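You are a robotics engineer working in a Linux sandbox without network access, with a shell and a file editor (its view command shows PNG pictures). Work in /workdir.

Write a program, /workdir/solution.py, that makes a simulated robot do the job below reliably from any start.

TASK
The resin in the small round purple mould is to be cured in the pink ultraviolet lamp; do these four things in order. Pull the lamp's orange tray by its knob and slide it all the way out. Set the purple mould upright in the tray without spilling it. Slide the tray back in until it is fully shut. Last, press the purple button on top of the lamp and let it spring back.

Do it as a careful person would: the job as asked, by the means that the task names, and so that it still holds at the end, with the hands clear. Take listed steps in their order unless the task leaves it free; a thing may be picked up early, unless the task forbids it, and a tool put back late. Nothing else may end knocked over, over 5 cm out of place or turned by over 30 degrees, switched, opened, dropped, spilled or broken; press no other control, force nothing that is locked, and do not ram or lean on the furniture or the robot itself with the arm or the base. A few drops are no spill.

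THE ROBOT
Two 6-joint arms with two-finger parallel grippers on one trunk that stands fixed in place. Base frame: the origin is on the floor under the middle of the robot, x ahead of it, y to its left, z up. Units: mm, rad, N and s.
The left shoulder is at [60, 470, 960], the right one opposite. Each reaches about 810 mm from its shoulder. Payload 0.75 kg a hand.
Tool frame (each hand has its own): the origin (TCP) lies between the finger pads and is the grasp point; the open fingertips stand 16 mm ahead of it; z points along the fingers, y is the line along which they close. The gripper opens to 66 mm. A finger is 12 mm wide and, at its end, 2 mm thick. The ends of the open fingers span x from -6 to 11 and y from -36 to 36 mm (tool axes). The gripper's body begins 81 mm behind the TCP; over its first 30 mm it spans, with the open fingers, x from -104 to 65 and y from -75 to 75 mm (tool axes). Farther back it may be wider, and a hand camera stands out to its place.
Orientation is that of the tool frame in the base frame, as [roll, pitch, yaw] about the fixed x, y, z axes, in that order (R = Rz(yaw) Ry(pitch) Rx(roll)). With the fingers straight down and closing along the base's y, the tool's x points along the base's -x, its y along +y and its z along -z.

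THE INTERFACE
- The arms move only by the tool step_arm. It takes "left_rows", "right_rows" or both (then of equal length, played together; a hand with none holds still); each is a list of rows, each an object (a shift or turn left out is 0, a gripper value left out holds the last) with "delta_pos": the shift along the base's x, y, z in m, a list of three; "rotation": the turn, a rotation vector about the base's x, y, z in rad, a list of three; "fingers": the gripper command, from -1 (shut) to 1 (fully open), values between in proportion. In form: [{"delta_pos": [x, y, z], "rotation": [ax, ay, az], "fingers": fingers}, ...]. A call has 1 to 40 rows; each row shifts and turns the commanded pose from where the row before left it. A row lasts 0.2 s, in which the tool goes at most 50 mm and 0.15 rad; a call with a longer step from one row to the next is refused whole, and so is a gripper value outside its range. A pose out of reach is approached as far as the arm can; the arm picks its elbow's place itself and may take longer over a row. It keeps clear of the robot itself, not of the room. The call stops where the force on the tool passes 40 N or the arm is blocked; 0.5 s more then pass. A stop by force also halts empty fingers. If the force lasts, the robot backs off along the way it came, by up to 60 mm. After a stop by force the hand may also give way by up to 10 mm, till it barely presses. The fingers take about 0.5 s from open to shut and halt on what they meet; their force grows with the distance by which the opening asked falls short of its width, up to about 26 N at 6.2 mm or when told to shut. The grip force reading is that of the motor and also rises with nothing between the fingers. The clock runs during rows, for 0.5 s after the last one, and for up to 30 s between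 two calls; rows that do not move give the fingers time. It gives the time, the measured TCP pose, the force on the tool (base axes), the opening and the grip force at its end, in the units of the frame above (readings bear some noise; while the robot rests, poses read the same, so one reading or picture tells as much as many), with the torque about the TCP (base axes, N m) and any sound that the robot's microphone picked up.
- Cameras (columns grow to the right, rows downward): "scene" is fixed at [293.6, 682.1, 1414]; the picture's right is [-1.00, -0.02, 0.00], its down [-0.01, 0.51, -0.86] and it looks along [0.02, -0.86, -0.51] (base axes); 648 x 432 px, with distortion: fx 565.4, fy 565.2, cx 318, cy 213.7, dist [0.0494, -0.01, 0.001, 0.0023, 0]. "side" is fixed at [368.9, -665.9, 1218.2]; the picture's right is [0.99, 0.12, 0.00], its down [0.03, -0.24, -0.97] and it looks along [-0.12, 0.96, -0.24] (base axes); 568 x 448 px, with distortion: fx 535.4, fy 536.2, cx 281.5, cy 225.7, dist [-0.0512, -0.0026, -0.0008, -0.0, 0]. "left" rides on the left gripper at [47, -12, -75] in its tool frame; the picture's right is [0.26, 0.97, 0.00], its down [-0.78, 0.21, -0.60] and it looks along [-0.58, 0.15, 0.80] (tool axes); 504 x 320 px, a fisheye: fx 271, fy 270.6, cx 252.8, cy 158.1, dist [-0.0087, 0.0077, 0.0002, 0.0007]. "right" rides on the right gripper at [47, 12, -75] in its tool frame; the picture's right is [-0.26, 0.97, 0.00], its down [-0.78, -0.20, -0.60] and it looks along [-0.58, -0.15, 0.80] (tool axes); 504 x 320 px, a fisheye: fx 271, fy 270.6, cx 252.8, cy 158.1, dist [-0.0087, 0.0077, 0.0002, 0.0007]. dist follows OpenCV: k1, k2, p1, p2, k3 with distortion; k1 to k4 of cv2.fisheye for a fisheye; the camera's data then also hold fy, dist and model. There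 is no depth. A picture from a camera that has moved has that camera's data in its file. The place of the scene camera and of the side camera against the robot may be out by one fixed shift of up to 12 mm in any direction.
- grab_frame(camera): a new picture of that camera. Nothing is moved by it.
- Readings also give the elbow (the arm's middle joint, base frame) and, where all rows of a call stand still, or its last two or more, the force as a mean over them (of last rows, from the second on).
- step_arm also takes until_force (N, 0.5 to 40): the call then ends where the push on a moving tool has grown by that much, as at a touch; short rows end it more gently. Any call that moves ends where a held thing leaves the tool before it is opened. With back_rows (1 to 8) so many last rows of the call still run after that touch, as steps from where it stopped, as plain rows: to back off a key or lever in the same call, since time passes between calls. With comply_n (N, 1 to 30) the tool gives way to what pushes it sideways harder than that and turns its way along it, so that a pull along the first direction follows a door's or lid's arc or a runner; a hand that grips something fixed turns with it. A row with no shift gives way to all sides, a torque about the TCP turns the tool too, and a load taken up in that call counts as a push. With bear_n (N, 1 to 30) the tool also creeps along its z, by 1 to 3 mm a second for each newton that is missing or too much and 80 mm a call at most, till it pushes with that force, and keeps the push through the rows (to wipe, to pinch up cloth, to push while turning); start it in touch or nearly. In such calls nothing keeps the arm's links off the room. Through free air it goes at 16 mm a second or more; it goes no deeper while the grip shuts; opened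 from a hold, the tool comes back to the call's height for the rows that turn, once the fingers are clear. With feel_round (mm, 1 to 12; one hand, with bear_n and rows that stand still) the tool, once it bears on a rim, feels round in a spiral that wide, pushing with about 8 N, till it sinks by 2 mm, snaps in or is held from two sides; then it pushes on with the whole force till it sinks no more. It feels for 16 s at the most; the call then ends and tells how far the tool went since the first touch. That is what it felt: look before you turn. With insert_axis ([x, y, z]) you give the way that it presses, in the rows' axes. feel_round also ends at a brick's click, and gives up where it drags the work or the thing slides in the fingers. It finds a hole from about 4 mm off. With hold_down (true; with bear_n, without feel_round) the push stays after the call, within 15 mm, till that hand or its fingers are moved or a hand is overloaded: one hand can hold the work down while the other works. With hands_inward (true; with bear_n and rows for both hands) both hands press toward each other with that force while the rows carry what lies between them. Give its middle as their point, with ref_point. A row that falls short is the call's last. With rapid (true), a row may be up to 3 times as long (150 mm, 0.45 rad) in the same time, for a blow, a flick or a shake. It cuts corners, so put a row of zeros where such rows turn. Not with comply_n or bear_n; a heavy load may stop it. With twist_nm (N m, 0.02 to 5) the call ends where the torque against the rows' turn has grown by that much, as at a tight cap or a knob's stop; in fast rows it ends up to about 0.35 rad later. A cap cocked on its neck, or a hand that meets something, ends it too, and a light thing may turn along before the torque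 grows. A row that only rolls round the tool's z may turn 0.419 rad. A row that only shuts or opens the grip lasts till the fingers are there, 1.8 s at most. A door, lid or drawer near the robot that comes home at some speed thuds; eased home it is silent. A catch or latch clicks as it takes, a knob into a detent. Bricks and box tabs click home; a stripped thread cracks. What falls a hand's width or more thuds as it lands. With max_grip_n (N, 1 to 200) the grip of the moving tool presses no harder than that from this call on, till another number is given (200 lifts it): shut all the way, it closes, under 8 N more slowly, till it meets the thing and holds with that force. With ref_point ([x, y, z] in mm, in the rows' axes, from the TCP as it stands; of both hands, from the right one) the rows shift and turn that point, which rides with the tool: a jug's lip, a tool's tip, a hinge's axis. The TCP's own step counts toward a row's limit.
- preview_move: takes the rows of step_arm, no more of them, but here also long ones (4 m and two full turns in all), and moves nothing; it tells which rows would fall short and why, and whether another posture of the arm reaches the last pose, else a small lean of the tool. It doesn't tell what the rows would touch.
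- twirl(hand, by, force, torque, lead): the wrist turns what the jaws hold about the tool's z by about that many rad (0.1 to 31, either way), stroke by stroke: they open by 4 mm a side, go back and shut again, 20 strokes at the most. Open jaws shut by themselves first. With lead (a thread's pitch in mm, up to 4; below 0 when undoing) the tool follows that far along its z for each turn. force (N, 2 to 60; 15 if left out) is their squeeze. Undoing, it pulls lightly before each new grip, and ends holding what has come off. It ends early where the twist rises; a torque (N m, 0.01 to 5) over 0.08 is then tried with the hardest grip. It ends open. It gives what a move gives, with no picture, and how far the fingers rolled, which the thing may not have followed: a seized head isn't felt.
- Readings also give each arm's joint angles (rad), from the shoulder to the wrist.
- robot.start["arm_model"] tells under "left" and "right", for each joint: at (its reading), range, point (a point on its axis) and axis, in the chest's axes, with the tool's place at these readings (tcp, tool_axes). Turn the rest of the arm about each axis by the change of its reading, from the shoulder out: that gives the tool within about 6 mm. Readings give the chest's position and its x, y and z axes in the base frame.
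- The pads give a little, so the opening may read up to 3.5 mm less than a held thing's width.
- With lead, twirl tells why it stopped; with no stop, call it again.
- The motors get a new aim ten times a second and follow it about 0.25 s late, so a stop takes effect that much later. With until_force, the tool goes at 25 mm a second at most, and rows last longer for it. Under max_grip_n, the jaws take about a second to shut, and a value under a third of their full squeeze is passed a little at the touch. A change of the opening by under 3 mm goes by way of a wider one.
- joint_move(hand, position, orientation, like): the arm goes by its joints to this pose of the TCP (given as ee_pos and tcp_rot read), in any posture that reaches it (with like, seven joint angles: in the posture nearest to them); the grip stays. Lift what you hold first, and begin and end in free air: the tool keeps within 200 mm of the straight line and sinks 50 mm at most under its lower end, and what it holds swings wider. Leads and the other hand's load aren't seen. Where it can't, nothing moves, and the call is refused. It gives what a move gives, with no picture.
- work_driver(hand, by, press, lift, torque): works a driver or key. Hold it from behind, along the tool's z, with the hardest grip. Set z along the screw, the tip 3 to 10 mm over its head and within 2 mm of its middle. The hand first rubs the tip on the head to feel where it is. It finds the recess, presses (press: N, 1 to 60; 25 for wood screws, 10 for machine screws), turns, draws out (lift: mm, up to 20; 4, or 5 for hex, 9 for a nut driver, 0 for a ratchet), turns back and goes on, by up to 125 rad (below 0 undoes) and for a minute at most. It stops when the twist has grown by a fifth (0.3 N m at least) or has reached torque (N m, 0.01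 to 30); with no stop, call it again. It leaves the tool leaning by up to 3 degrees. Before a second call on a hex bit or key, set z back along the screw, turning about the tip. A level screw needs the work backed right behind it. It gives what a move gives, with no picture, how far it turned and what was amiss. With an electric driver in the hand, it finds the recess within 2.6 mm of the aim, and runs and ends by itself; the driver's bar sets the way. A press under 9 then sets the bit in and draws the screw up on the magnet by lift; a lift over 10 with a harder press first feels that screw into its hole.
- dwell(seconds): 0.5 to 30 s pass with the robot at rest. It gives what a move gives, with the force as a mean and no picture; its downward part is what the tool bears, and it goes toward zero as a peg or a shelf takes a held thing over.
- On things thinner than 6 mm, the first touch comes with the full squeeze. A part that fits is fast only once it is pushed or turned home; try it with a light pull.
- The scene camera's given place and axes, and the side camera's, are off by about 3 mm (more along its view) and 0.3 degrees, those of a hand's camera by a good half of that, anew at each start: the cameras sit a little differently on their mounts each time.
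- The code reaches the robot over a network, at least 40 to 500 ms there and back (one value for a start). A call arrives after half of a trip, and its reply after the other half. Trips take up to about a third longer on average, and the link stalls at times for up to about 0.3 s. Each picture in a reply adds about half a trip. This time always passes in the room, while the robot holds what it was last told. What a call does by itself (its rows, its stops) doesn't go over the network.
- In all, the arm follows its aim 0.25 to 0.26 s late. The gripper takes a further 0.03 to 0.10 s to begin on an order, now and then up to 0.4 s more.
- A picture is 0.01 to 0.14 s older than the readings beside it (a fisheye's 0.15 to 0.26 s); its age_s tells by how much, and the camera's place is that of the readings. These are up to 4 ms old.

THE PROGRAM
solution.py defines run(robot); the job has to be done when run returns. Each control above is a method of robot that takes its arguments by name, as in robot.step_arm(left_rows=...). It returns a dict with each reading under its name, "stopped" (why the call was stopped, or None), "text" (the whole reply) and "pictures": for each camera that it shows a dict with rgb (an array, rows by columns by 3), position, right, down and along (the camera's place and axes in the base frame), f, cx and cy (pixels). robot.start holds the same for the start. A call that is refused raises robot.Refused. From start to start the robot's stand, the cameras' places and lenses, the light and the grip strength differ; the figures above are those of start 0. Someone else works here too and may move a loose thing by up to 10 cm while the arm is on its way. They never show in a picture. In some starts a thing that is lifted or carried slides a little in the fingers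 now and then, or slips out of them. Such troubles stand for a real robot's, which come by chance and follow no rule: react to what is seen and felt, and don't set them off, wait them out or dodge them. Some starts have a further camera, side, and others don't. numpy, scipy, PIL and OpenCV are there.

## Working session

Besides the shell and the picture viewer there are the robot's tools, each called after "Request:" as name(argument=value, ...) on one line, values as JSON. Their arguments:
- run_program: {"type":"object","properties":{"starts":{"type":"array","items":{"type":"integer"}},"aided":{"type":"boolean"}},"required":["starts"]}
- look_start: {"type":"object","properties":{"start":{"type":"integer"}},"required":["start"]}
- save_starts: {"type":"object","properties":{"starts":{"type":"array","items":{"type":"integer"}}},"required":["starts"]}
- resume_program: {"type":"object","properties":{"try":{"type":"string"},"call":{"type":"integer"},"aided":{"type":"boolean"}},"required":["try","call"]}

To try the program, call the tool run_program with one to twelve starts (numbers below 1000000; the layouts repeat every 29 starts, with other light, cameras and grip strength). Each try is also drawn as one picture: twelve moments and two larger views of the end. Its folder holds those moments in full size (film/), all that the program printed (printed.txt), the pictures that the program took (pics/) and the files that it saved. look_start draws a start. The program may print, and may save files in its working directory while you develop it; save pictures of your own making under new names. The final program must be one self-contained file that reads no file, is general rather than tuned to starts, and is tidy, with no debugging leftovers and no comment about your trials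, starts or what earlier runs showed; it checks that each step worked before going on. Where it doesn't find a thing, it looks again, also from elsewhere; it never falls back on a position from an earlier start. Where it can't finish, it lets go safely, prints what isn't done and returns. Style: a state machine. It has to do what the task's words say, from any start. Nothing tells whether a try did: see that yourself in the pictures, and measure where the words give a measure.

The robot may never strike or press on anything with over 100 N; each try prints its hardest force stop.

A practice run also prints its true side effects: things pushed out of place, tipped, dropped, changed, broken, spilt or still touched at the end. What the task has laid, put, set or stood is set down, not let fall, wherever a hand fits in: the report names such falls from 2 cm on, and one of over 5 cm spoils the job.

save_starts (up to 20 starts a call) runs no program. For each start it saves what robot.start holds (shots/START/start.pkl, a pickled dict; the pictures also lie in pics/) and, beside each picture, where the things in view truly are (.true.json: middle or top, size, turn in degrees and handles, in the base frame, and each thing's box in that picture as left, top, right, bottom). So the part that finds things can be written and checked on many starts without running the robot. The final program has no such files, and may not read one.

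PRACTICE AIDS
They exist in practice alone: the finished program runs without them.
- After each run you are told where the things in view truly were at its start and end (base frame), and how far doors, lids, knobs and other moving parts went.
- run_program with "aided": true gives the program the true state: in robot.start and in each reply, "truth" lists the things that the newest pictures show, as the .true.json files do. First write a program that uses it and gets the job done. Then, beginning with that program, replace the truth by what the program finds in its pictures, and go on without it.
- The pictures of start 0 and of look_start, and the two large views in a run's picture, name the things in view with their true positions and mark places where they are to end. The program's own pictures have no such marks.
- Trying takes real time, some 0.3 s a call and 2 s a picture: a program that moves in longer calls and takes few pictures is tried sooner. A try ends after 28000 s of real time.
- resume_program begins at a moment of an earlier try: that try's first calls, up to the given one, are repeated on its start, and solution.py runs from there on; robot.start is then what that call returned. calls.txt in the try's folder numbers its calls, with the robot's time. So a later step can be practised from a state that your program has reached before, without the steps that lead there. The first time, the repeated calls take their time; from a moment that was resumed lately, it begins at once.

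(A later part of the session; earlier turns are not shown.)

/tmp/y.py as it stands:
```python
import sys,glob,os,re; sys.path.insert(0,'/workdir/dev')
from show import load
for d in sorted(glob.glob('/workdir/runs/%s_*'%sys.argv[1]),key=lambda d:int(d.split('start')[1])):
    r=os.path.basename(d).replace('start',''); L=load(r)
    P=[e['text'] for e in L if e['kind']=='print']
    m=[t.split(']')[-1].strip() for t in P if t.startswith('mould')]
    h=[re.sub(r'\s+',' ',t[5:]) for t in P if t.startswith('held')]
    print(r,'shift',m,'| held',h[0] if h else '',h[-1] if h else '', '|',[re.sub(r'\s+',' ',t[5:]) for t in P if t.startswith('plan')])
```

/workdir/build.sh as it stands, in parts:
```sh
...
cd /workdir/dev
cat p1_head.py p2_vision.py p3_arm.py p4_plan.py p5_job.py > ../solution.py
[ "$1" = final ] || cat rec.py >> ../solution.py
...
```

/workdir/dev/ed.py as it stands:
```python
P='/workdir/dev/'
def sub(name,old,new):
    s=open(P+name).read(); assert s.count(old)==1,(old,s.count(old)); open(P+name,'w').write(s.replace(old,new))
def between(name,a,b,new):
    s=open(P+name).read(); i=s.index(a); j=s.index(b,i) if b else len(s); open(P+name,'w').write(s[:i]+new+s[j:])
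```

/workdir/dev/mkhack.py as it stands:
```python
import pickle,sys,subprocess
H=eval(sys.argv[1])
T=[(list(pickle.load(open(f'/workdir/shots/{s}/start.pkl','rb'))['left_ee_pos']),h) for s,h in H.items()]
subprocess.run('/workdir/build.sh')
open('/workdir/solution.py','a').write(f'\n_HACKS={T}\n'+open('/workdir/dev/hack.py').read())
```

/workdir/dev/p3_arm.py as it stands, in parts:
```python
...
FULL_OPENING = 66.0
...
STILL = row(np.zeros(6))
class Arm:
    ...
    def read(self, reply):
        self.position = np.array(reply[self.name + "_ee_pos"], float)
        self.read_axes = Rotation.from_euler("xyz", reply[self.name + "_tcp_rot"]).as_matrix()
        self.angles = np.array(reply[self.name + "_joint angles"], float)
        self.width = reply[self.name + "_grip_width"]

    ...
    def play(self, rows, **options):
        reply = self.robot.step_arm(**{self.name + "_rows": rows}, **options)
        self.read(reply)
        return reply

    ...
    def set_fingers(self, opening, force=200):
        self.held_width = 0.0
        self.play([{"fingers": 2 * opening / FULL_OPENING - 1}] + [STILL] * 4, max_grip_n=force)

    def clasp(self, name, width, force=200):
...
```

Request:
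run_program(starts=[0,1,2,3,4,5])

```text
start 0: the program ran to its end; ended at 275 s after 145 calls; force stops 0; side effects: none; picture: runs/012_start0/film.png
truly, at the start (base frame, mm): ultraviolet lamp drawer middle [481.0, 120.0, 884.0], slid to 30.0 (shut 0.0, open 110.0); charm mould middle [355.0, -80.0, 869.0], turned -90.0 degrees; ultraviolet lamp tray top [490.0, 120.0, 876.0], turned -90.0 degrees; ultraviolet lamp key middle [500.0, 60.0, 958.0], slid to -0.0 (shut 0.0, open 3.0); curing cabinet dial middle [401.0, 370.0, 940.0], turned to 0.0 degrees (shut 0.0, open 90.0); coaster mould middle [355.0, 285.0, 871.0], turned -90.0 degrees; lid middle [360.0, -340.0, 973.0], turned -90.0 degrees; ultraviolet lamp middle [540.0, 120.0, 907.0], turned -90.0 degrees; bottle warmer dial middle [441.0, -262.0, 891.0], turned to 0.0 degrees (shut 0.0, open 90.0); ultraviolet resin bottle middle [360.0, -340.0, 919.0], turned -90.0 degrees; bottle warmer middle [530.0, -200.0, 902.0], turned -90.0 degrees; curing cabinet door middle [403.0, 533.0, 974.0], turned to 0.0 degrees (shut 0.0, open 105.0); curing cabinet middle [540.0, 500.0, 970.0], turned -90.0 degrees
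truly, at the end (base frame, mm): ultraviolet lamp drawer middle [510.0, 121.0, 884.0], slid to 0.0 (shut 0.0, open 110.0); charm mould middle [534.0, 102.0, 887.0], turned -61.0 degrees; ultraviolet lamp key middle [498.0, 61.0, 958.0], slid to -0.0 (shut 0.0, open 3.0); lid middle [360.0, -340.0, 973.0], turned -90.0 degrees; ultraviolet resin bottle middle [360.0, -340.0, 919.0], turned -90.0 degrees; curing cabinet dial middle [401.0, 370.0, 940.0], turned to 0.0 degrees (shut 0.0, open 90.0); bottle warmer dial middle [441.0, -262.0, 891.0], turned to 0.0 degrees (shut 0.0, open 90.0); coaster mould middle [355.0, 285.0, 871.0], turned -90.0 degrees; curing cabinet door middle [403.0, 533.0, 974.0], turned to 0.0 degrees (shut 0.0, open 105.0); bottle warmer middle [530.0, -200.0, 902.0], turned -90.0 degrees; curing cabinet middle [540.0, 500.0, 970.0], turned -90.0 degrees; resin pump middle [597.0, -490.0, 1096.0], slid to -0.0 (shut 0.0, open 30.0); ultraviolet lamp middle [539.0, 121.0, 907.0], turned -91.0 degrees
truly, parts that move: ultraviolet lamp drawer slides from 0 (shut) to 110 (open) mm: 30 at the start, -0 to 110 on the way, 0 at the end; ultraviolet lamp key slides from 0 (shut) to 3 (open) mm: -0 at the start, -0 to 3 on the way, -0 at the end; curing cabinet dial turns from 0 (shut) to 90 (open) degrees: 0 at the start, 0 to 0 on the way, 0 at the end; bottle warmer dial turns from 0 (shut) to 90 (open) degrees: 0 at the start, 0 to 0 on the way, 0 at the end; curing cabinet door turns from 0 (shut) to 105 (open) degrees: 0 at the start, 0 to 0 on the way, 0 at the end; resin pump slides from 0 (shut) to 30 (open) mm: -0 at the start, -0 to -0 on the way, -0 at the end
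!hack ('slip', 2, 0.5)
!dropped at [ -72.9 -177.8   13.2] 51.4
CARRY: the mould has slid in the fingers

start 1: the program ran to its end; ended at 308 s after 151 calls; force stops 0; side effects: none; picture: runs/012_start1/film.png
truly, at the start (base frame, mm): ultraviolet lamp drawer middle [531.0, 20.0, 884.0], slid to 30.0 (shut 0.0, open 110.0); charm mould middle [405.0, -180.0, 869.0], turned -90.0 degrees; ultraviolet lamp tray top [540.0, 20.0, 876.0], turned -90.0 degrees; ultraviolet lamp key middle [550.0, -40.0, 958.0], slid to -0.0 (shut 0.0, open 3.0); coaster mould middle [405.0, 185.0, 871.0], turned -90.0 degrees; curing cabinet dial middle [451.0, 270.0, 940.0], turned to 0.0 degrees (shut 0.0, open 90.0); ultraviolet lamp middle [590.0, 20.0, 907.0], turned -90.0 degrees; bottle warmer dial middle [491.0, -362.0, 891.0], turned to 0.0 degrees (shut 0.0, open 90.0); ultraviolet resin bottle middle [410.0, -440.0, 919.0], turned -90.0 degrees; bottle warmer middle [580.0, -300.0, 902.0], turned -90.0 degrees; curing cabinet door middle [453.0, 433.0, 974.0], turned to 0.0 degrees (shut 0.0, open 105.0)
truly, at the end (base frame, mm): ultraviolet lamp drawer middle [562.0, 19.0, 884.0], slid to 0.0 (shut 0.0, open 110.0); charm mould middle [585.0, 2.0, 887.0], turned -108.0 degrees; ultraviolet lamp tray top [571.0, 19.0, 876.0], turned -90.0 degrees; ultraviolet lamp key middle [551.0, -41.0, 958.0], slid to -0.0 (shut 0.0, open 3.0); lid middle [410.0, -440.0, 973.0], turned -90.0 degrees; curing cabinet dial middle [451.0, 270.0, 940.0], turned to 0.0 degrees (shut 0.0, open 90.0); curing cabinet door middle [453.0, 433.0, 974.0], turned to 0.0 degrees (shut 0.0, open 105.0); ultraviolet resin bottle middle [410.0, -440.0, 919.0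], turned -90.0 degrees; coaster mould middle [405.0, 185.0, 871.0], turned -90.0 degrees; bottle warmer dial middle [491.0, -362.0, 891.0], turned to 0.0 degrees (shut 0.0, open 90.0); curing cabinet middle [590.0, 400.0, 970.0], turned -90.0 degrees; bottle warmer middle [580.0, -300.0, 902.0], turned -90.0 degrees
truly, parts that move: ultraviolet lamp drawer slides from 0 (shut) to 110 (open) mm: 30 at the start, -0 to 110 on the way, 0 at the end; ultraviolet lamp key slides from 0 (shut) to 3 (open) mm: -0 at the start, -0 to 3 on the way, -0 at the end; curing cabinet dial turns from 0 (shut) to 90 (open) degrees: 0 at the start, 0 to 0 on the way, 0 at the end; bottle warmer dial turns from 0 (shut) to 90 (open) degrees: 0 at the start, 0 to 0 on the way, 0 at the end; curing cabinet door turns from 0 (shut) to 105 (open) degrees: 0 at the start, 0 to 0 on the way, 0 at the end
!hack ('slip', 3, 0.5)
!dropped at [ -38.8 -138.5   25.7] 0.0
CARRY: the right hand has lost its hold

start 2: the program ran to its end; ended at 380 s after 188 calls; force stops 0; side effects: none; picture: runs/012_start2/film.png
truly, at the start (base frame, mm): ultraviolet lamp drawer middle [531.0, 70.0, 884.0], slid to 30.0 (shut 0.0, open 110.0); charm mould middle [405.0, -130.0, 869.0], turned -90.0 degrees; ultraviolet lamp tray top [540.0, 70.0, 876.0], turned -90.0 degrees; ultraviolet lamp key middle [550.0, 10.0, 958.0], slid to -0.0 (shut 0.0, open 3.0); coaster mould middle [405.0, 235.0, 871.0], turned -90.0 degrees; curing cabinet dial middle [451.0, 320.0, 940.0], turned to 0.0 degrees (shut 0.0, open 90.0); lid middle [410.0, -390.0, 973.0], turned -90.0 degrees; bottle warmer dial middle [491.0, -312.0, 891.0], turned to 0.0 degrees (shut 0.0, open 90.0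); ultraviolet lamp middle [590.0, 70.0, 907.0], turned -90.0 degrees; ultraviolet resin bottle middle [410.0, -390.0, 919.0], turned -90.0 degrees; bottle warmer middle [580.0, -250.0, 902.0], turned -90.0 degrees; curing cabinet door middle [453.0, 483.0, 974.0], turned to 0.0 degrees (shut 0.0, open 105.0)
truly, at the end (base frame, mm): ultraviolet lamp drawer middle [563.0, 67.0, 884.0], slid to 0.0 (shut 0.0, open 110.0); charm mould middle [579.0, 33.0, 887.0], turned -78.0 degrees; ultraviolet lamp key middle [554.0, 6.0, 958.0], slid to -0.0 (shut 0.0, open 3.0); lid middle [410.0, -390.0, 973.0], turned -90.0 degrees; curing cabinet dial middle [451.0, 320.0, 940.0], turned to 0.0 degrees (shut 0.0, open 90.0); ultraviolet resin bottle middle [410.0, -390.0, 919.0], turned -90.0 degrees; curing cabinet door middle [453.0, 483.0, 974.0], turned to 0.0 degrees (shut 0.0, open 105.0); coaster mould middle [405.0, 235.0, 871.0], turned -90.0 degrees; bottle warmer dial middle [491.0, -312.0, 891.0], turned to 0.0 degrees (shut 0.0, open 90.0); curing cabinet middle [590.0, 450.0, 970.0], turned -90.0 degrees; bottle warmer middle [580.0, -250.0, 902.0], turned -90.0 degrees
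truly, parts that move: ultraviolet lamp drawer slides from 0 (shut) to 110 (open) mm: 30 at the start, -0 to 110 on the way, 0 at the end; ultraviolet lamp key slides from 0 (shut) to 3 (open) mm: -0 at the start, -0 to 3 on the way, -0 at the end; curing cabinet dial turns from 0 (shut) to 90 (open) degrees: 0 at the start, 0 to 0 on the way, 0 at the end; bottle warmer dial turns from 0 (shut) to 90 (open) degrees: 0 at the start, 0 to 0 on the way, 0 at the end; curing cabinet door turns from 0 (shut) to 105 (open) degrees: 0 at the start, 0 to 0 on the way, 0 at the end
!hack ('slip', 3, 1)
!dropped at [ -44.1 -121.1   39.3] 0.0
CARRY: the right hand has lost its hold

start 3: the program ran to its end; ended at 226 s after 113 calls; force stops 0; side effects: none; picture: runs/012_start3/film.png
truly, at the start (base frame, mm): ultraviolet lamp drawer middle [481.0, 120.0, 884.0], slid to 30.0 (shut 0.0, open 110.0); charm mould middle [355.0, -80.0, 869.0], turned -90.0 degrees; ultraviolet lamp tray top [490.0, 120.0, 876.0], turned -90.0 degrees; ultraviolet lamp key middle [500.0, 60.0, 958.0], slid to -0.0 (shut 0.0, open 3.0); curing cabinet dial middle [401.0, 370.0, 940.0], turned to 0.0 degrees (shut 0.0, open 90.0); coaster mould middle [355.0, 285.0, 871.0], turned -90.0 degrees; lid middle [360.0, -340.0, 973.0], turned -90.0 degrees; ultraviolet lamp middle [540.0, 120.0, 907.0], turned -90.0 degrees; bottle warmer dial middle [441.0, -262.0, 891.0], turned to 0.0 degrees (shut 0.0, open 90.0); ultraviolet resin bottle middle [360.0, -340.0, 919.0], turned -90.0 degrees; bottle warmer middle [530.0, -200.0, 902.0], turned -90.0 degrees; curing cabinet door middle [403.0, 533.0, 974.0], turned to 0.0 degrees (shut 0.0, open 105.0); curing cabinet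 middle [540.0, 500.0, 970.0], turned -90.0 degrees
truly, at the end (base frame, mm): ultraviolet lamp drawer middle [510.0, 118.0, 884.0], slid to 0.0 (shut 0.0, open 110.0); charm mould middle [532.0, 94.0, 887.0], turned -39.0 degrees; ultraviolet lamp key middle [500.0, 58.0, 958.0], slid to -0.0 (shut 0.0, open 3.0); lid middle [360.0, -340.0, 973.0], turned -90.0 degrees; ultraviolet resin bottle middle [360.0, -340.0, 919.0], turned -90.0 degrees; curing cabinet dial middle [401.0, 370.0, 940.0], turned to 0.0 degrees (shut 0.0, open 90.0); coaster mould middle [355.0, 285.0, 871.0], turned -90.0 degrees; bottle warmer dial middle [441.0, -262.0, 891.0], turned to 0.0 degrees (shut 0.0, open 90.0); curing cabinet door middle [403.0, 533.0, 974.0], turned to 0.0 degrees (shut 0.0, open 105.0); curing cabinet middle [540.0, 500.0, 970.0], turned -90.0 degrees; bottle warmer middle [530.0, -200.0, 902.0], turned -90.0 degrees; resin pump middle [597.0, -490.0, 1096.0], slid to -0.0 (shut 0.0, open 30.0); ultraviolet lamp middle [539.0, 118.0, 907.0], turned -89.0 degrees
truly, parts that move: ultraviolet lamp drawer slides from 0 (shut) to 110 (open) mm: 30 at the start, -0 to 110 on the way, 0 at the end; ultraviolet lamp key slides from 0 (shut) to 3 (open) mm: -0 at the start, -0 to 3 on the way, -0 at the end; curing cabinet dial turns from 0 (shut) to 90 (open) degrees: 0 at the start, 0 to 0 on the way, 0 at the end; bottle warmer dial turns from 0 (shut) to 90 (open) degrees: 0 at the start, 0 to 0 on the way, 0 at the end; curing cabinet door turns from 0 (shut) to 105 (open) degrees: 0 at the start, 0 to 0 on the way, 0 at the end; resin pump slides from 0 (shut) to 30 (open) mm: -0 at the start, -0 to -0 on the way, -0 at the end
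!hack ('slip', 4, 1)
!dropped at [-40.4 -22.7  43. ] 0.0
CARRY: the left hand has lost its hold

start 4: the program ran to its end; ended at 252 s after 123 calls; force stops 0; side effects: none; picture: runs/012_start4/film.png
truly, at the start (base frame, mm): ultraviolet lamp drawer middle [531.0, 20.0, 884.0], slid to 30.0 (shut 0.0, open 110.0); charm mould middle [405.0, -180.0, 869.0], turned -90.0 degrees; ultraviolet lamp tray top [540.0, 20.0, 876.0], turned -90.0 degrees; ultraviolet lamp key middle [550.0, -40.0, 958.0], slid to -0.0 (shut 0.0, open 3.0); coaster mould middle [405.0, 185.0, 871.0], turned -90.0 degrees; curing cabinet dial middle [451.0, 270.0, 940.0], turned to 0.0 degrees (shut 0.0, open 90.0); ultraviolet lamp middle [590.0, 20.0, 907.0], turned -90.0 degrees; lid middle [410.0, -440.0, 973.0], turned -90.0 degrees; curing cabinet door middle [453.0, 433.0, 974.0], turned to 0.0 degrees (shut 0.0, open 105.0); bottle warmer dial middle [491.0, -362.0, 891.0], turned to 0.0 degrees (shut 0.0, open 90.0); ultraviolet resin bottle middle [410.0, -440.0, 919.0], turned -90.0 degrees; bottle warmer middle [580.0, -300.0, 902.0], turned -90.0 degrees; curing cabinet middle [590.0, 400.0, 970.0], turned -90.0 degrees
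truly, at the end (base frame, mm): ultraviolet lamp drawer middle [563.0, 18.0, 884.0], slid to 0.0 (shut 0.0, open 110.0); charm mould middle [587.0, -31.0, 887.0], turned -83.0 degrees; ultraviolet lamp key middle [553.0, -42.0, 958.0], slid to -0.0 (shut 0.0, open 3.0); lid middle [410.0, -440.0, 973.0], turned -90.0 degrees; curing cabinet door middle [453.0, 433.0, 974.0], turned to 0.0 degrees (shut 0.0, open 105.0); curing cabinet dial middle [451.0, 270.0, 940.0], turned to 0.0 degrees (shut 0.0, open 90.0); ultraviolet resin bottle middle [410.0, -440.0, 919.0], turned -90.0 degrees; coaster mould middle [405.0, 185.0, 871.0], turned -90.0 degrees; bottle warmer dial middle [491.0, -362.0, 891.0], turned to 0.0 degrees (shut 0.0, open 90.0); curing cabinet middle [590.0, 400.0, 970.0], turned -90.0 degrees; bottle warmer middle [580.0, -300.0, 902.0], turned -90.0 degrees
truly, parts that move: ultraviolet lamp drawer slides from 0 (shut) to 110 (open) mm: 30 at the start, -0 to 110 on the way, 0 at the end; ultraviolet lamp key slides from 0 (shut) to 3 (open) mm: -0 at the start, -0 to 3 on the way, -0 at the end; curing cabinet dial turns from 0 (shut) to 90 (open) degrees: 0 at the start, 0 to 0 on the way, 0 at the end; curing cabinet door turns from 0 (shut) to 105 (open) degrees: 0 at the start, 0 to 0 on the way, 0 at the end; bottle warmer dial turns from 0 (shut) to 90 (open) degrees: 0 at the start, 0 to 0 on the way, 0 at the end
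!hack ('slip', 4, 0.7)
!dropped at [-41.1 -52.1  40.4] 0.0
CARRY: the right hand has lost its hold

start 5: the program ran to its end; ended at 333 s after 160 calls; force stops 1, the hardest at 40 N; side effects: none; picture: runs/012_start5/film.png
truly, at the start (base frame, mm): ultraviolet lamp drawer middle [531.0, 70.0, 884.0], slid to 30.0 (shut 0.0, open 110.0); charm mould middle [405.0, -130.0, 869.0], turned -90.0 degrees; ultraviolet lamp tray top [540.0, 70.0, 876.0], turned -90.0 degrees; ultraviolet lamp key middle [550.0, 10.0, 958.0], slid to -0.0 (shut 0.0, open 3.0); curing cabinet dial middle [451.0, 320.0, 940.0], turned to 0.0 degrees (shut 0.0, open 90.0); coaster mould middle [405.0, 235.0, 871.0], turned -90.0 degrees; ultraviolet lamp middle [590.0, 70.0, 907.0], turned -90.0 degrees; lid middle [410.0, -390.0, 973.0], turned -90.0 degrees; curing cabinet door middle [453.0, 483.0, 974.0], turned to 0.0 degrees (shut 0.0, open 105.0); bottle warmer dial middle [491.0, -312.0, 891.0], turned to 0.0 degrees (shut 0.0, open 90.0); ultraviolet resin bottle middle [410.0, -390.0, 919.0], turned -90.0 degrees; curing cabinet middle [590.0, 450.0, 970.0], turned -90.0 degrees; bottle warmer middle [580.0, -250.0, 902.0], turned -90.0 degrees
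truly, at the end (base frame, mm): ultraviolet lamp drawer middle [560.0, 70.0, 884.0], slid to 0.0 (shut 0.0, open 110.0); charm mould middle [583.0, 33.0, 887.0], turned -82.0 degrees; ultraviolet lamp tray top [569.0, 70.0, 876.0], turned -90.0 degrees; ultraviolet lamp key middle [549.0, 10.0, 958.0], slid to -0.0 (shut 0.0, open 3.0); lid middle [410.0, -390.0, 973.0], turned -90.0 degrees; curing cabinet dial middle [451.0, 320.0, 940.0], turned to 0.0 degrees (shut 0.0, open 90.0); ultraviolet resin bottle middle [410.0, -390.0, 919.0], turned -90.0 degrees; curing cabinet door middle [453.0, 483.0, 974.0], turned to 0.0 degrees (shut 0.0, open 105.0); coaster mould middle [405.0, 235.0, 871.0], turned -90.0 degrees; bottle warmer dial middle [491.0, -312.0, 891.0], turned to 0.0 degrees (shut 0.0, open 90.0); curing cabinet middle [590.0, 450.0, 970.0], turned -90.0 degrees; bottle warmer middle [580.0, -250.0, 902.0], turned -90.0 degrees
truly, parts that move: ultraviolet lamp drawer slides from 0 (shut) to 110 (open) mm: 30 at the start, -0 to 110 on the way, 0 at the end; ultraviolet lamp key slides from 0 (shut) to 3 (open) mm: -0 at the start, -0 to 3 on the way, -0 at the end; curing cabinet dial turns from 0 (shut) to 90 (open) degrees: 0 at the start, 0 to 0 on the way, 0 at the end; curing cabinet door turns from 0 (shut) to 105 (open) degrees: 0 at the start, 0 to 0 on the way, 0 at the end; bottle warmer dial turns from 0 (shut) to 90 (open) degrees: 0 at the start, 0 to 0 on the way, 0 at the end
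!hack ('slip', 1, 1)
!dropped at [-113.4 -196.3   13.5] 52.1
CARRY: the mould has slid in the fingers
```

```bash
cd /workdir; python /tmp/y.py 012; python dev/show.py 12_2 pick,carry,set_down,let_go mp | cut -c1-130 | sed -n '30,125p'; python dev/show.py 12_5 | grep -B3 -A3 STOP | cut -c1-160
```

```text
012_0 shift ['8.7', '2.2', '2.4', '0.7', '5.9', '3.2', '3.5', '0.2', '2.4'] | held [-7.4 0.1 18.1] 51.6 [-5.8 -0.4 18.9] 52.3 | ['left 30 -40 0 [-101.8 -201.4 0. ] [-41. -20. 18.] 15.8', 'left 30 -10 0 [ -40.4 -156.2 0. ] [-41. -20. 18.] 15.0', 'left 30 -10 0 [ -36. -154.3 0. ] [-41. -20. 18.] 13.6']
012_1 shift ['12.7', '2.9', '3.2', '0.7', '11.0', '1.4', '6.8', '2.1', '6.1'] | held [-6.9 -0. 18.2] 52.2 [-8.2 -0.3 15.6] 51.6 | ['right 35 0 0 [-106.5 -201.3 0. ] [-41. -20. 18.] 11.9', 'right 30 0 5 [ -97. -194.6 0. ] [-41. -20. 18.] 12.1', 'right 30 20 5 [ -49.7 -145.2 0. ] [-44. -20. 18.] 6.0', 'right 40 20 0 [ -36.2 -128.3 0. ] [-41. -20. 18.] 5.5']
012_2 shift ['25.6', '2.9', '6.5', '3.2', '2.6', '11.4', '3.2', '1.5', '0.8', '2.1', '17.3', '10.3', '2.2', '2.3', '6.4'] | held [-5.6 0.9 17. ] 52.1 [-6.6 0.8 16.9] 52.0 | ['right 35 0 0 [-113.1 -204.3 0. ] [-47. -37. 18.] 4.2', 'right 35 0 5 [-119.6 -197.1 0. ] [-44. -37. 18.] 3.8', 'right 35 0 5 [-101.6 -199.2 0. ] [-44. -37. 18.] 3.8', 'left 40 -20 0 [ -44.1 -154.5 0. ] [-41. -20. 18.] 4.3', 'right 35 20 5 [ -28.5 -126. 0. ] [-44. -37. 18.] 2.6', 'right 40 30 0 [ -28.5 -126. 0. ] [-110. -170. 0.] 5.8', 'right 35 0 5 [ -35.9 -118.9 0. ] [-41. -37. 18.] -0.5', 'right 10 0 0 [ -35.9 -118.9 0. ] [-110. -170. 0.] -0.5', 'right 35 0 5 [-112. -166.7 0. ] [-41. -37. 18.] 3.8']
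012_3 shift ['9.8', '2.9', '4.4', '0.5', '29.9'] | held [-4.9 -1. 18.5] 52.0 [-5. -0.1 18.4] 52.0 | ['left 30 -50 0 [-102.5 -200.7 0. ] [-41. -20. 18.] 15.8', 'left 25 -20 0 [-33.4 -34.3 18. ] [-47. -20. 18.] 10.4', 'left 15 -10 0 [-27.2 -42.9 18. ] [-59. -20. 18.] 3.0']
012_4 shift ['10.8', '5.1', '2.0', '1.6', '10.0'] | held [-6.5 -0.2 17. ] 52.6 [-7.3 -0.5 15.7] 51.9 | ['right 35 0 0 [-117.6 -204.3 0. ] [-41. -20. 18.] 11.1', 'right 35 0 0 [-117. -200.9 0. ] [-41. -20. 18.] 11.9', 'right 25 0 10 [-29.5 -59.1 18. ] [-41. -20. 18.] 7.1', 'right 15 0 10 [-38.7 -56.1 18. ] [-59. -37. 18.] 4.1']
012_5 shift ['32.1', '3.0', '7.1', '2.0', '1.5', '37.6', '5.0', '3.4', '2.8', '1.3', '2.9'] | held [-6.7 -1.7 18.2] 51.6 [-6.1 -1.9 18.7] 52.8 | ['right 35 0 0 [-106.1 -207.9 0. ] [-47. -37. 18.] 4.2', 'right 35 0 5 [-113.9 -219.6 0. ] [-44. -37. 18.] 3.8', 'right 35 0 5 [-105.9 -192.4 0. ] [-44. -37. 18.] 3.8', 'right 35 0 5 [-107.8 -203.1 0. ] [-41. -20. 18.] 8.7', 'right 35 0 5 [-111.5 -227.5 0. ] [-44. -37. 18.] 3.8', 'right 35 0 5 [-105.9 -192.1 0. ] [-44. -37. 18.] 3.8']
58 b r d (0.0,0.0,0.0) p (469.2,-61.7,915.0) F -8,-11,0 w 0.0  
   >> !dropped at [ -44.1 -121.1   39.3] 0.0
59 b r d (0.0,0.0,0.1) p (469.2,-61.6,915.0) F -8,-12,0 w 0.0  
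   >> CARRY: the right hand has lost its hold
60 let_go r d (1.0,1.3,50.9) p (471.0,-60.8,940.5) F 2,2,-8 w 0.0  
61 let_go r d (0.0,0.0,0.0) p (470.7,-60.5,943.1) F 2,1,-8 w 65.9  
62 let_go r d (-45.6,-3.4,65.6) p (428.3,-60.6,1010.2) F 3,2,-8 w 65.9  
63 park r d (-198.3,-259.4,99.8) p (228.7,-316.1,1135.0) F 5,10,7 w 65.9  
64 park r d (0.0,0.0,0.0) p (226.2,-320.6,1134.6) F 1,5,4 w 65.9  
84 park r d (-105.4,-366.4,175.9) p (234.9,-315.1,1133.4) F 6,10,8 w 65.9  
85 use r d (0.0,0.0,0.0) p (233.2,-319.3,1135.7) F -0,-2,1 w 65.9  
86 pick r d (205.6,237.5,-149.5) p (436.4,-80.5,982.1) F -20,-21,-8 w 65.9  
87 pick r d (-2.4,-6.7,32.3) p (436.1,-84.0,995.5) F 18,20,5 w 65.9  
   >> mould [ -47.  -120.9    1.5] 11.4
89 pick r d (16.0,16.7,-63.1) p (449.4,-72.1,952.8) F -18,-18,-3 w 65.9  
   >> mould [ -45.8 -119.9    4.3] 3.2
91 pick r d (15.6,11.5,-32.3) p (464.1,-59.6,918.4) F -18,-20,-3 w 65.9  
   >> mould [ -44.7 -120.2    5.3] 1.5
93 pick r d (4.5,-0.6,-18.2) p (470.8,-58.2,903.9) F 3,4,6 w 65.9  
94 pick r d (2.2,-2.6,-21.8) p (475.9,-63.7,886.3) F 10,8,11 w 65.4  
95 pick r d (-2.9,2.9,-4.2) p (475.6,-64.1,881.7) F 9,6,12 w 65.3  
96 pick r d (-2.6,3.3,0.4) p (475.4,-63.9,881.7) F -6,-12,8 w 65.0  
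97 pick r d (-2.4,3.1,0.4) p (475.3,-63.8,883.1) F -10,-19,7 w 64.9  
   >> mould [ -45.  -120.9    5.2] 0.8
99 pick r d (0.0,0.0,0.0) p (472.8,-61.2,881.9) F -14,-18,4 w 51.8  
   >> held [-4.1  0.5 20.2] 51.8
101 bring r d (1.8,0.2,11.8) p (470.2,-57.6,886.8) F -19,-23,-3 w 51.8  
102 bring r d (4.4,-3.4,6.9) p (470.8,-56.5,892.9) F -21,-22,-3 w 51.8  
103 bring r d (5.5,-2.8,22.1) p (475.7,-61.6,895.1) F 7,8,-3 w 51.8  
   >> held [-4.2  0.6 20.7] 51.8
105 bring r d (-16.5,-12.2,-0.2) p (460.5,-76.6,891.5) F 18,18,-1 w 51.8  
106 bring r d (-17.7,-9.3,3.1) p (442.8,-84.4,897.1) F 20,19,-1 w 51.8  
107 bring r d (-16.5,-13.7,-2.7) p (427.2,-96.7,895.9) F 18,17,-2 w 51.8  
108 bring r d (-17.3,-13.6,-1.8) p (410.0,-110.2,896.9) F 16,16,-1 w 51.8  
   >> held [-4.3  0.7 20.7] 51.8
110 bring r d (-1.3,-1.7,-26.1) p (408.6,-110.0,891.6) F 2,1,4 w 51.8  
111 put_down r d (0.0,0.0,-13.4) p (409.1,-109.0,881.4) F 4,4,14 w 51.7  
112 put_down r d (0.0,0.0,0.0) p (408.9,-109.4,877.7) F -2,-3,3 w 61.7  
113 put_down r d (0.3,2.2,38.3) p (407.2,-111.7,893.1) F 0,-0,-10 w 61.7  
114 put_down r d (-1.7,2.2,24.5) p (408.0,-107.7,918.1) F -0,-1,-9 w 61.7  
115 put_down r d (-10.1,-0.1,59.1) p (399.2,-106.4,976.6) F 3,2,-8 w 61.7  
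116 put_down r d (0.0,0.0,0.0) p (398.1,-106.1,978.7) F 1,0,-8 w 65.8  
   >> mould [-112.  -166.7   -0.5] 2.1
   >> plan right 35 0 5 [-112.  -166.7    0. ] [-41. -37.  18.] 3.8
118 pick r d (-64.2,-1.9,-0.4) p (334.2,-105.9,986.6) F 9,15,1 w 65.8  
   >> mould [-100.4 -170.7  -12.7] 17.3
120 pick r d (37.6,-5.0,-73.6) p (371.2,-111.2,927.9) F -1,0,5 w 65.8  
   >> mould [-107.5 -173.8   -6. ] 10.3
122 pick r d (13.1,-3.6,-20.6) p (384.0,-115.0,907.1) F -2,1,6 w 65.8  
   >> mould [-108.  -175.3   -4.5] 2.2
124 pick r d (11.4,-0.6,-15.5) p (393.5,-116.7,890.4) F -4,-5,4 w 65.8  
125 pick r d (13.3,0.4,-14.3) p (404.2,-119.3,874.5) F -8,-11,3 w 65.8  
126 pick r d (2.6,3.0,1.6) p (407.4,-115.1,876.2) F -9,-12,1 w 65.8  
   >> mould [-107.1 -175.    -2.4] 2.3
128 pick r d (0.0,0.0,0.0) p (408.3,-114.9,876.0) F -6,-6,2 w 52.0  
   >> held [-6.3  0.6 16.9] 52.0
130 bring r d (1.2,2.1,30.0) p (408.6,-115.4,886.7) F 2,2,-9 w 52.0  
   >> held [-6.3  0.7 16.9] 52.0
132 bring r d (20.2,4.5,-17.4) p (430.4,-108.1,887.5) F -10,-14,0 w 52.0  
133 bring r d (21.7,6.2,0.1) p (451.0,-99.4,886.9) F -11,-14,0 w 52.0  
134 bring r d (22.8,4.3,1.2) p (473.5,-97.6,887.3) F -13,-14,1 w 52.0  
   >> held [-6.2  0.4 17.2] 52.0
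136 bring r d (-0.1,17.5,14.5) p (476.6,-81.2,901.1) F -12,-16,-1 w 52.0  
137 bring r d (-3.2,18.6,15.2) p (474.4,-62.7,916.2) F -11,-17,-1 w 52.0  
   >> held [-6.8  0.7 17. ] 52.0
139 bring r d (-0.2,20.4,0.1) p (473.8,-42.2,915.8) F -10,-13,-1 w 52.0  
140 bring r d (0.2,20.2,0.5) p (473.5,-22.5,915.5) F -13,-21,-2 w 52.0  
141 bring r d (0.3,20.9,0.9) p (473.6,-1.2,914.8) F -15,-24,-2 w 52.0  
142 bring r d (-0.0,19.9,1.6) p (474.8,18.1,916.8) F -17,-27,-3 w 52.0  
   >> held [-6.6  0.8 16.9] 52.0
144 bring r d (-1.4,4.7,-15.6) p (473.2,23.6,902.6) F -5,-8,3 w 52.0  
145 put_down r d (0.0,0.0,-12.3) p (473.1,25.4,892.3) F 5,8,6 w 52.0  
146 put_down r d (0.0,0.0,0.0) p (472.8,25.4,890.5) F -14,-24,-2 w 62.0  
147 put_down r d (-4.6,1.7,42.5) p (467.7,25.6,903.6) F 2,4,-7 w 62.0  
148 put_down r d (-0.9,-0.7,6.0) p (466.8,25.1,906.6) F 4,4,-8 w 62.0  
149 put_down r d (-6.0,-0.7,22.1) p (462.6,25.5,932.8) F 0,-2,-8 w 62.0  
150 put_down r d (-38.9,-8.9,49.1) p (425.1,20.8,986.2) F 16,29,3 w 62.0  
151 put_down r d (0.0,0.0,0.0) p (424.8,20.6,986.5) F 14,25,2 w 66.0  
   >> mould [-44.1 -30.8  11.5] 6.4
185 let_go l d (0.0,0.0,0.0) p (545.4,7.8,1018.6) F -6,7,-7 w 66.0  
186 let_go l d (-50.2,27.2,56.0) p (499.4,30.5,1075.8) F 17,-17,2 w 66.0  
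187 park l d (-269.4,289.5,34.2) p (225.9,321.6,1137.6) F 6,-8,7 w 66.0  
188 park l d (0.0,0.0,0.0) p (223.9,325.4,1135.0) F -3,4,-8 w 66.0  
   >> All four steps are done.
   153 pick mould (399.0,-111.6,860.3) skew (-1.1,3.9,-0.0)
   154 pick mould (809.5,349.6,259.9) skew (-0.8,4.5,-0.1)
   >> mould [-112.6 -196.    -3.9] 1.3
96 pick r d (0.0,0.0,0.0) p (394.1,-114.0,878.9) F 4,7,-0 w 51.6 STOP 1 (right hand): the force on the tool passed its limit at 40 N (the readings are from afte
   158 pick mould (399.6,-112.2,860.2) skew (-1.1,3.9,-0.1)
   >> held [-6.2 -1.7 18.5] 51.6
98 bring r d (0.9,3.2,29.6) p (394.1,-113.4,895.1) F 1,-1,-10 w 52.8  stops so far: 1, the hardest at 40 N
```

```bash
cd /workdir; python - <<'E'
exec(open('dev/ed.py').read())
sub('p3_arm.py','''        self.play([{"fingers": 2 * opening / FULL_OPENING - 1}] + [STILL] * 4, max_grip_n=force)
''','''        # A force stop halts the fingers, so the order is given again.
        for _ in range(3):
            if not self.play([{"fingers": 2 * opening / FULL_OPENING - 1}] + [STILL] * 4, max_grip_n=force)["stopped"]:
                return
''')
E
python dev/mkhack.py '{0:("move",[-110,-298],1,1),1:("move",[-25,-160],1,1),2:("move",[-50,-275],1,1),3:("move",[-110,-105],0,0),4:("move",[-170,-130],1,1),5:("move",[-110,-122],1,1)}'
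```

```text
(no output)
```

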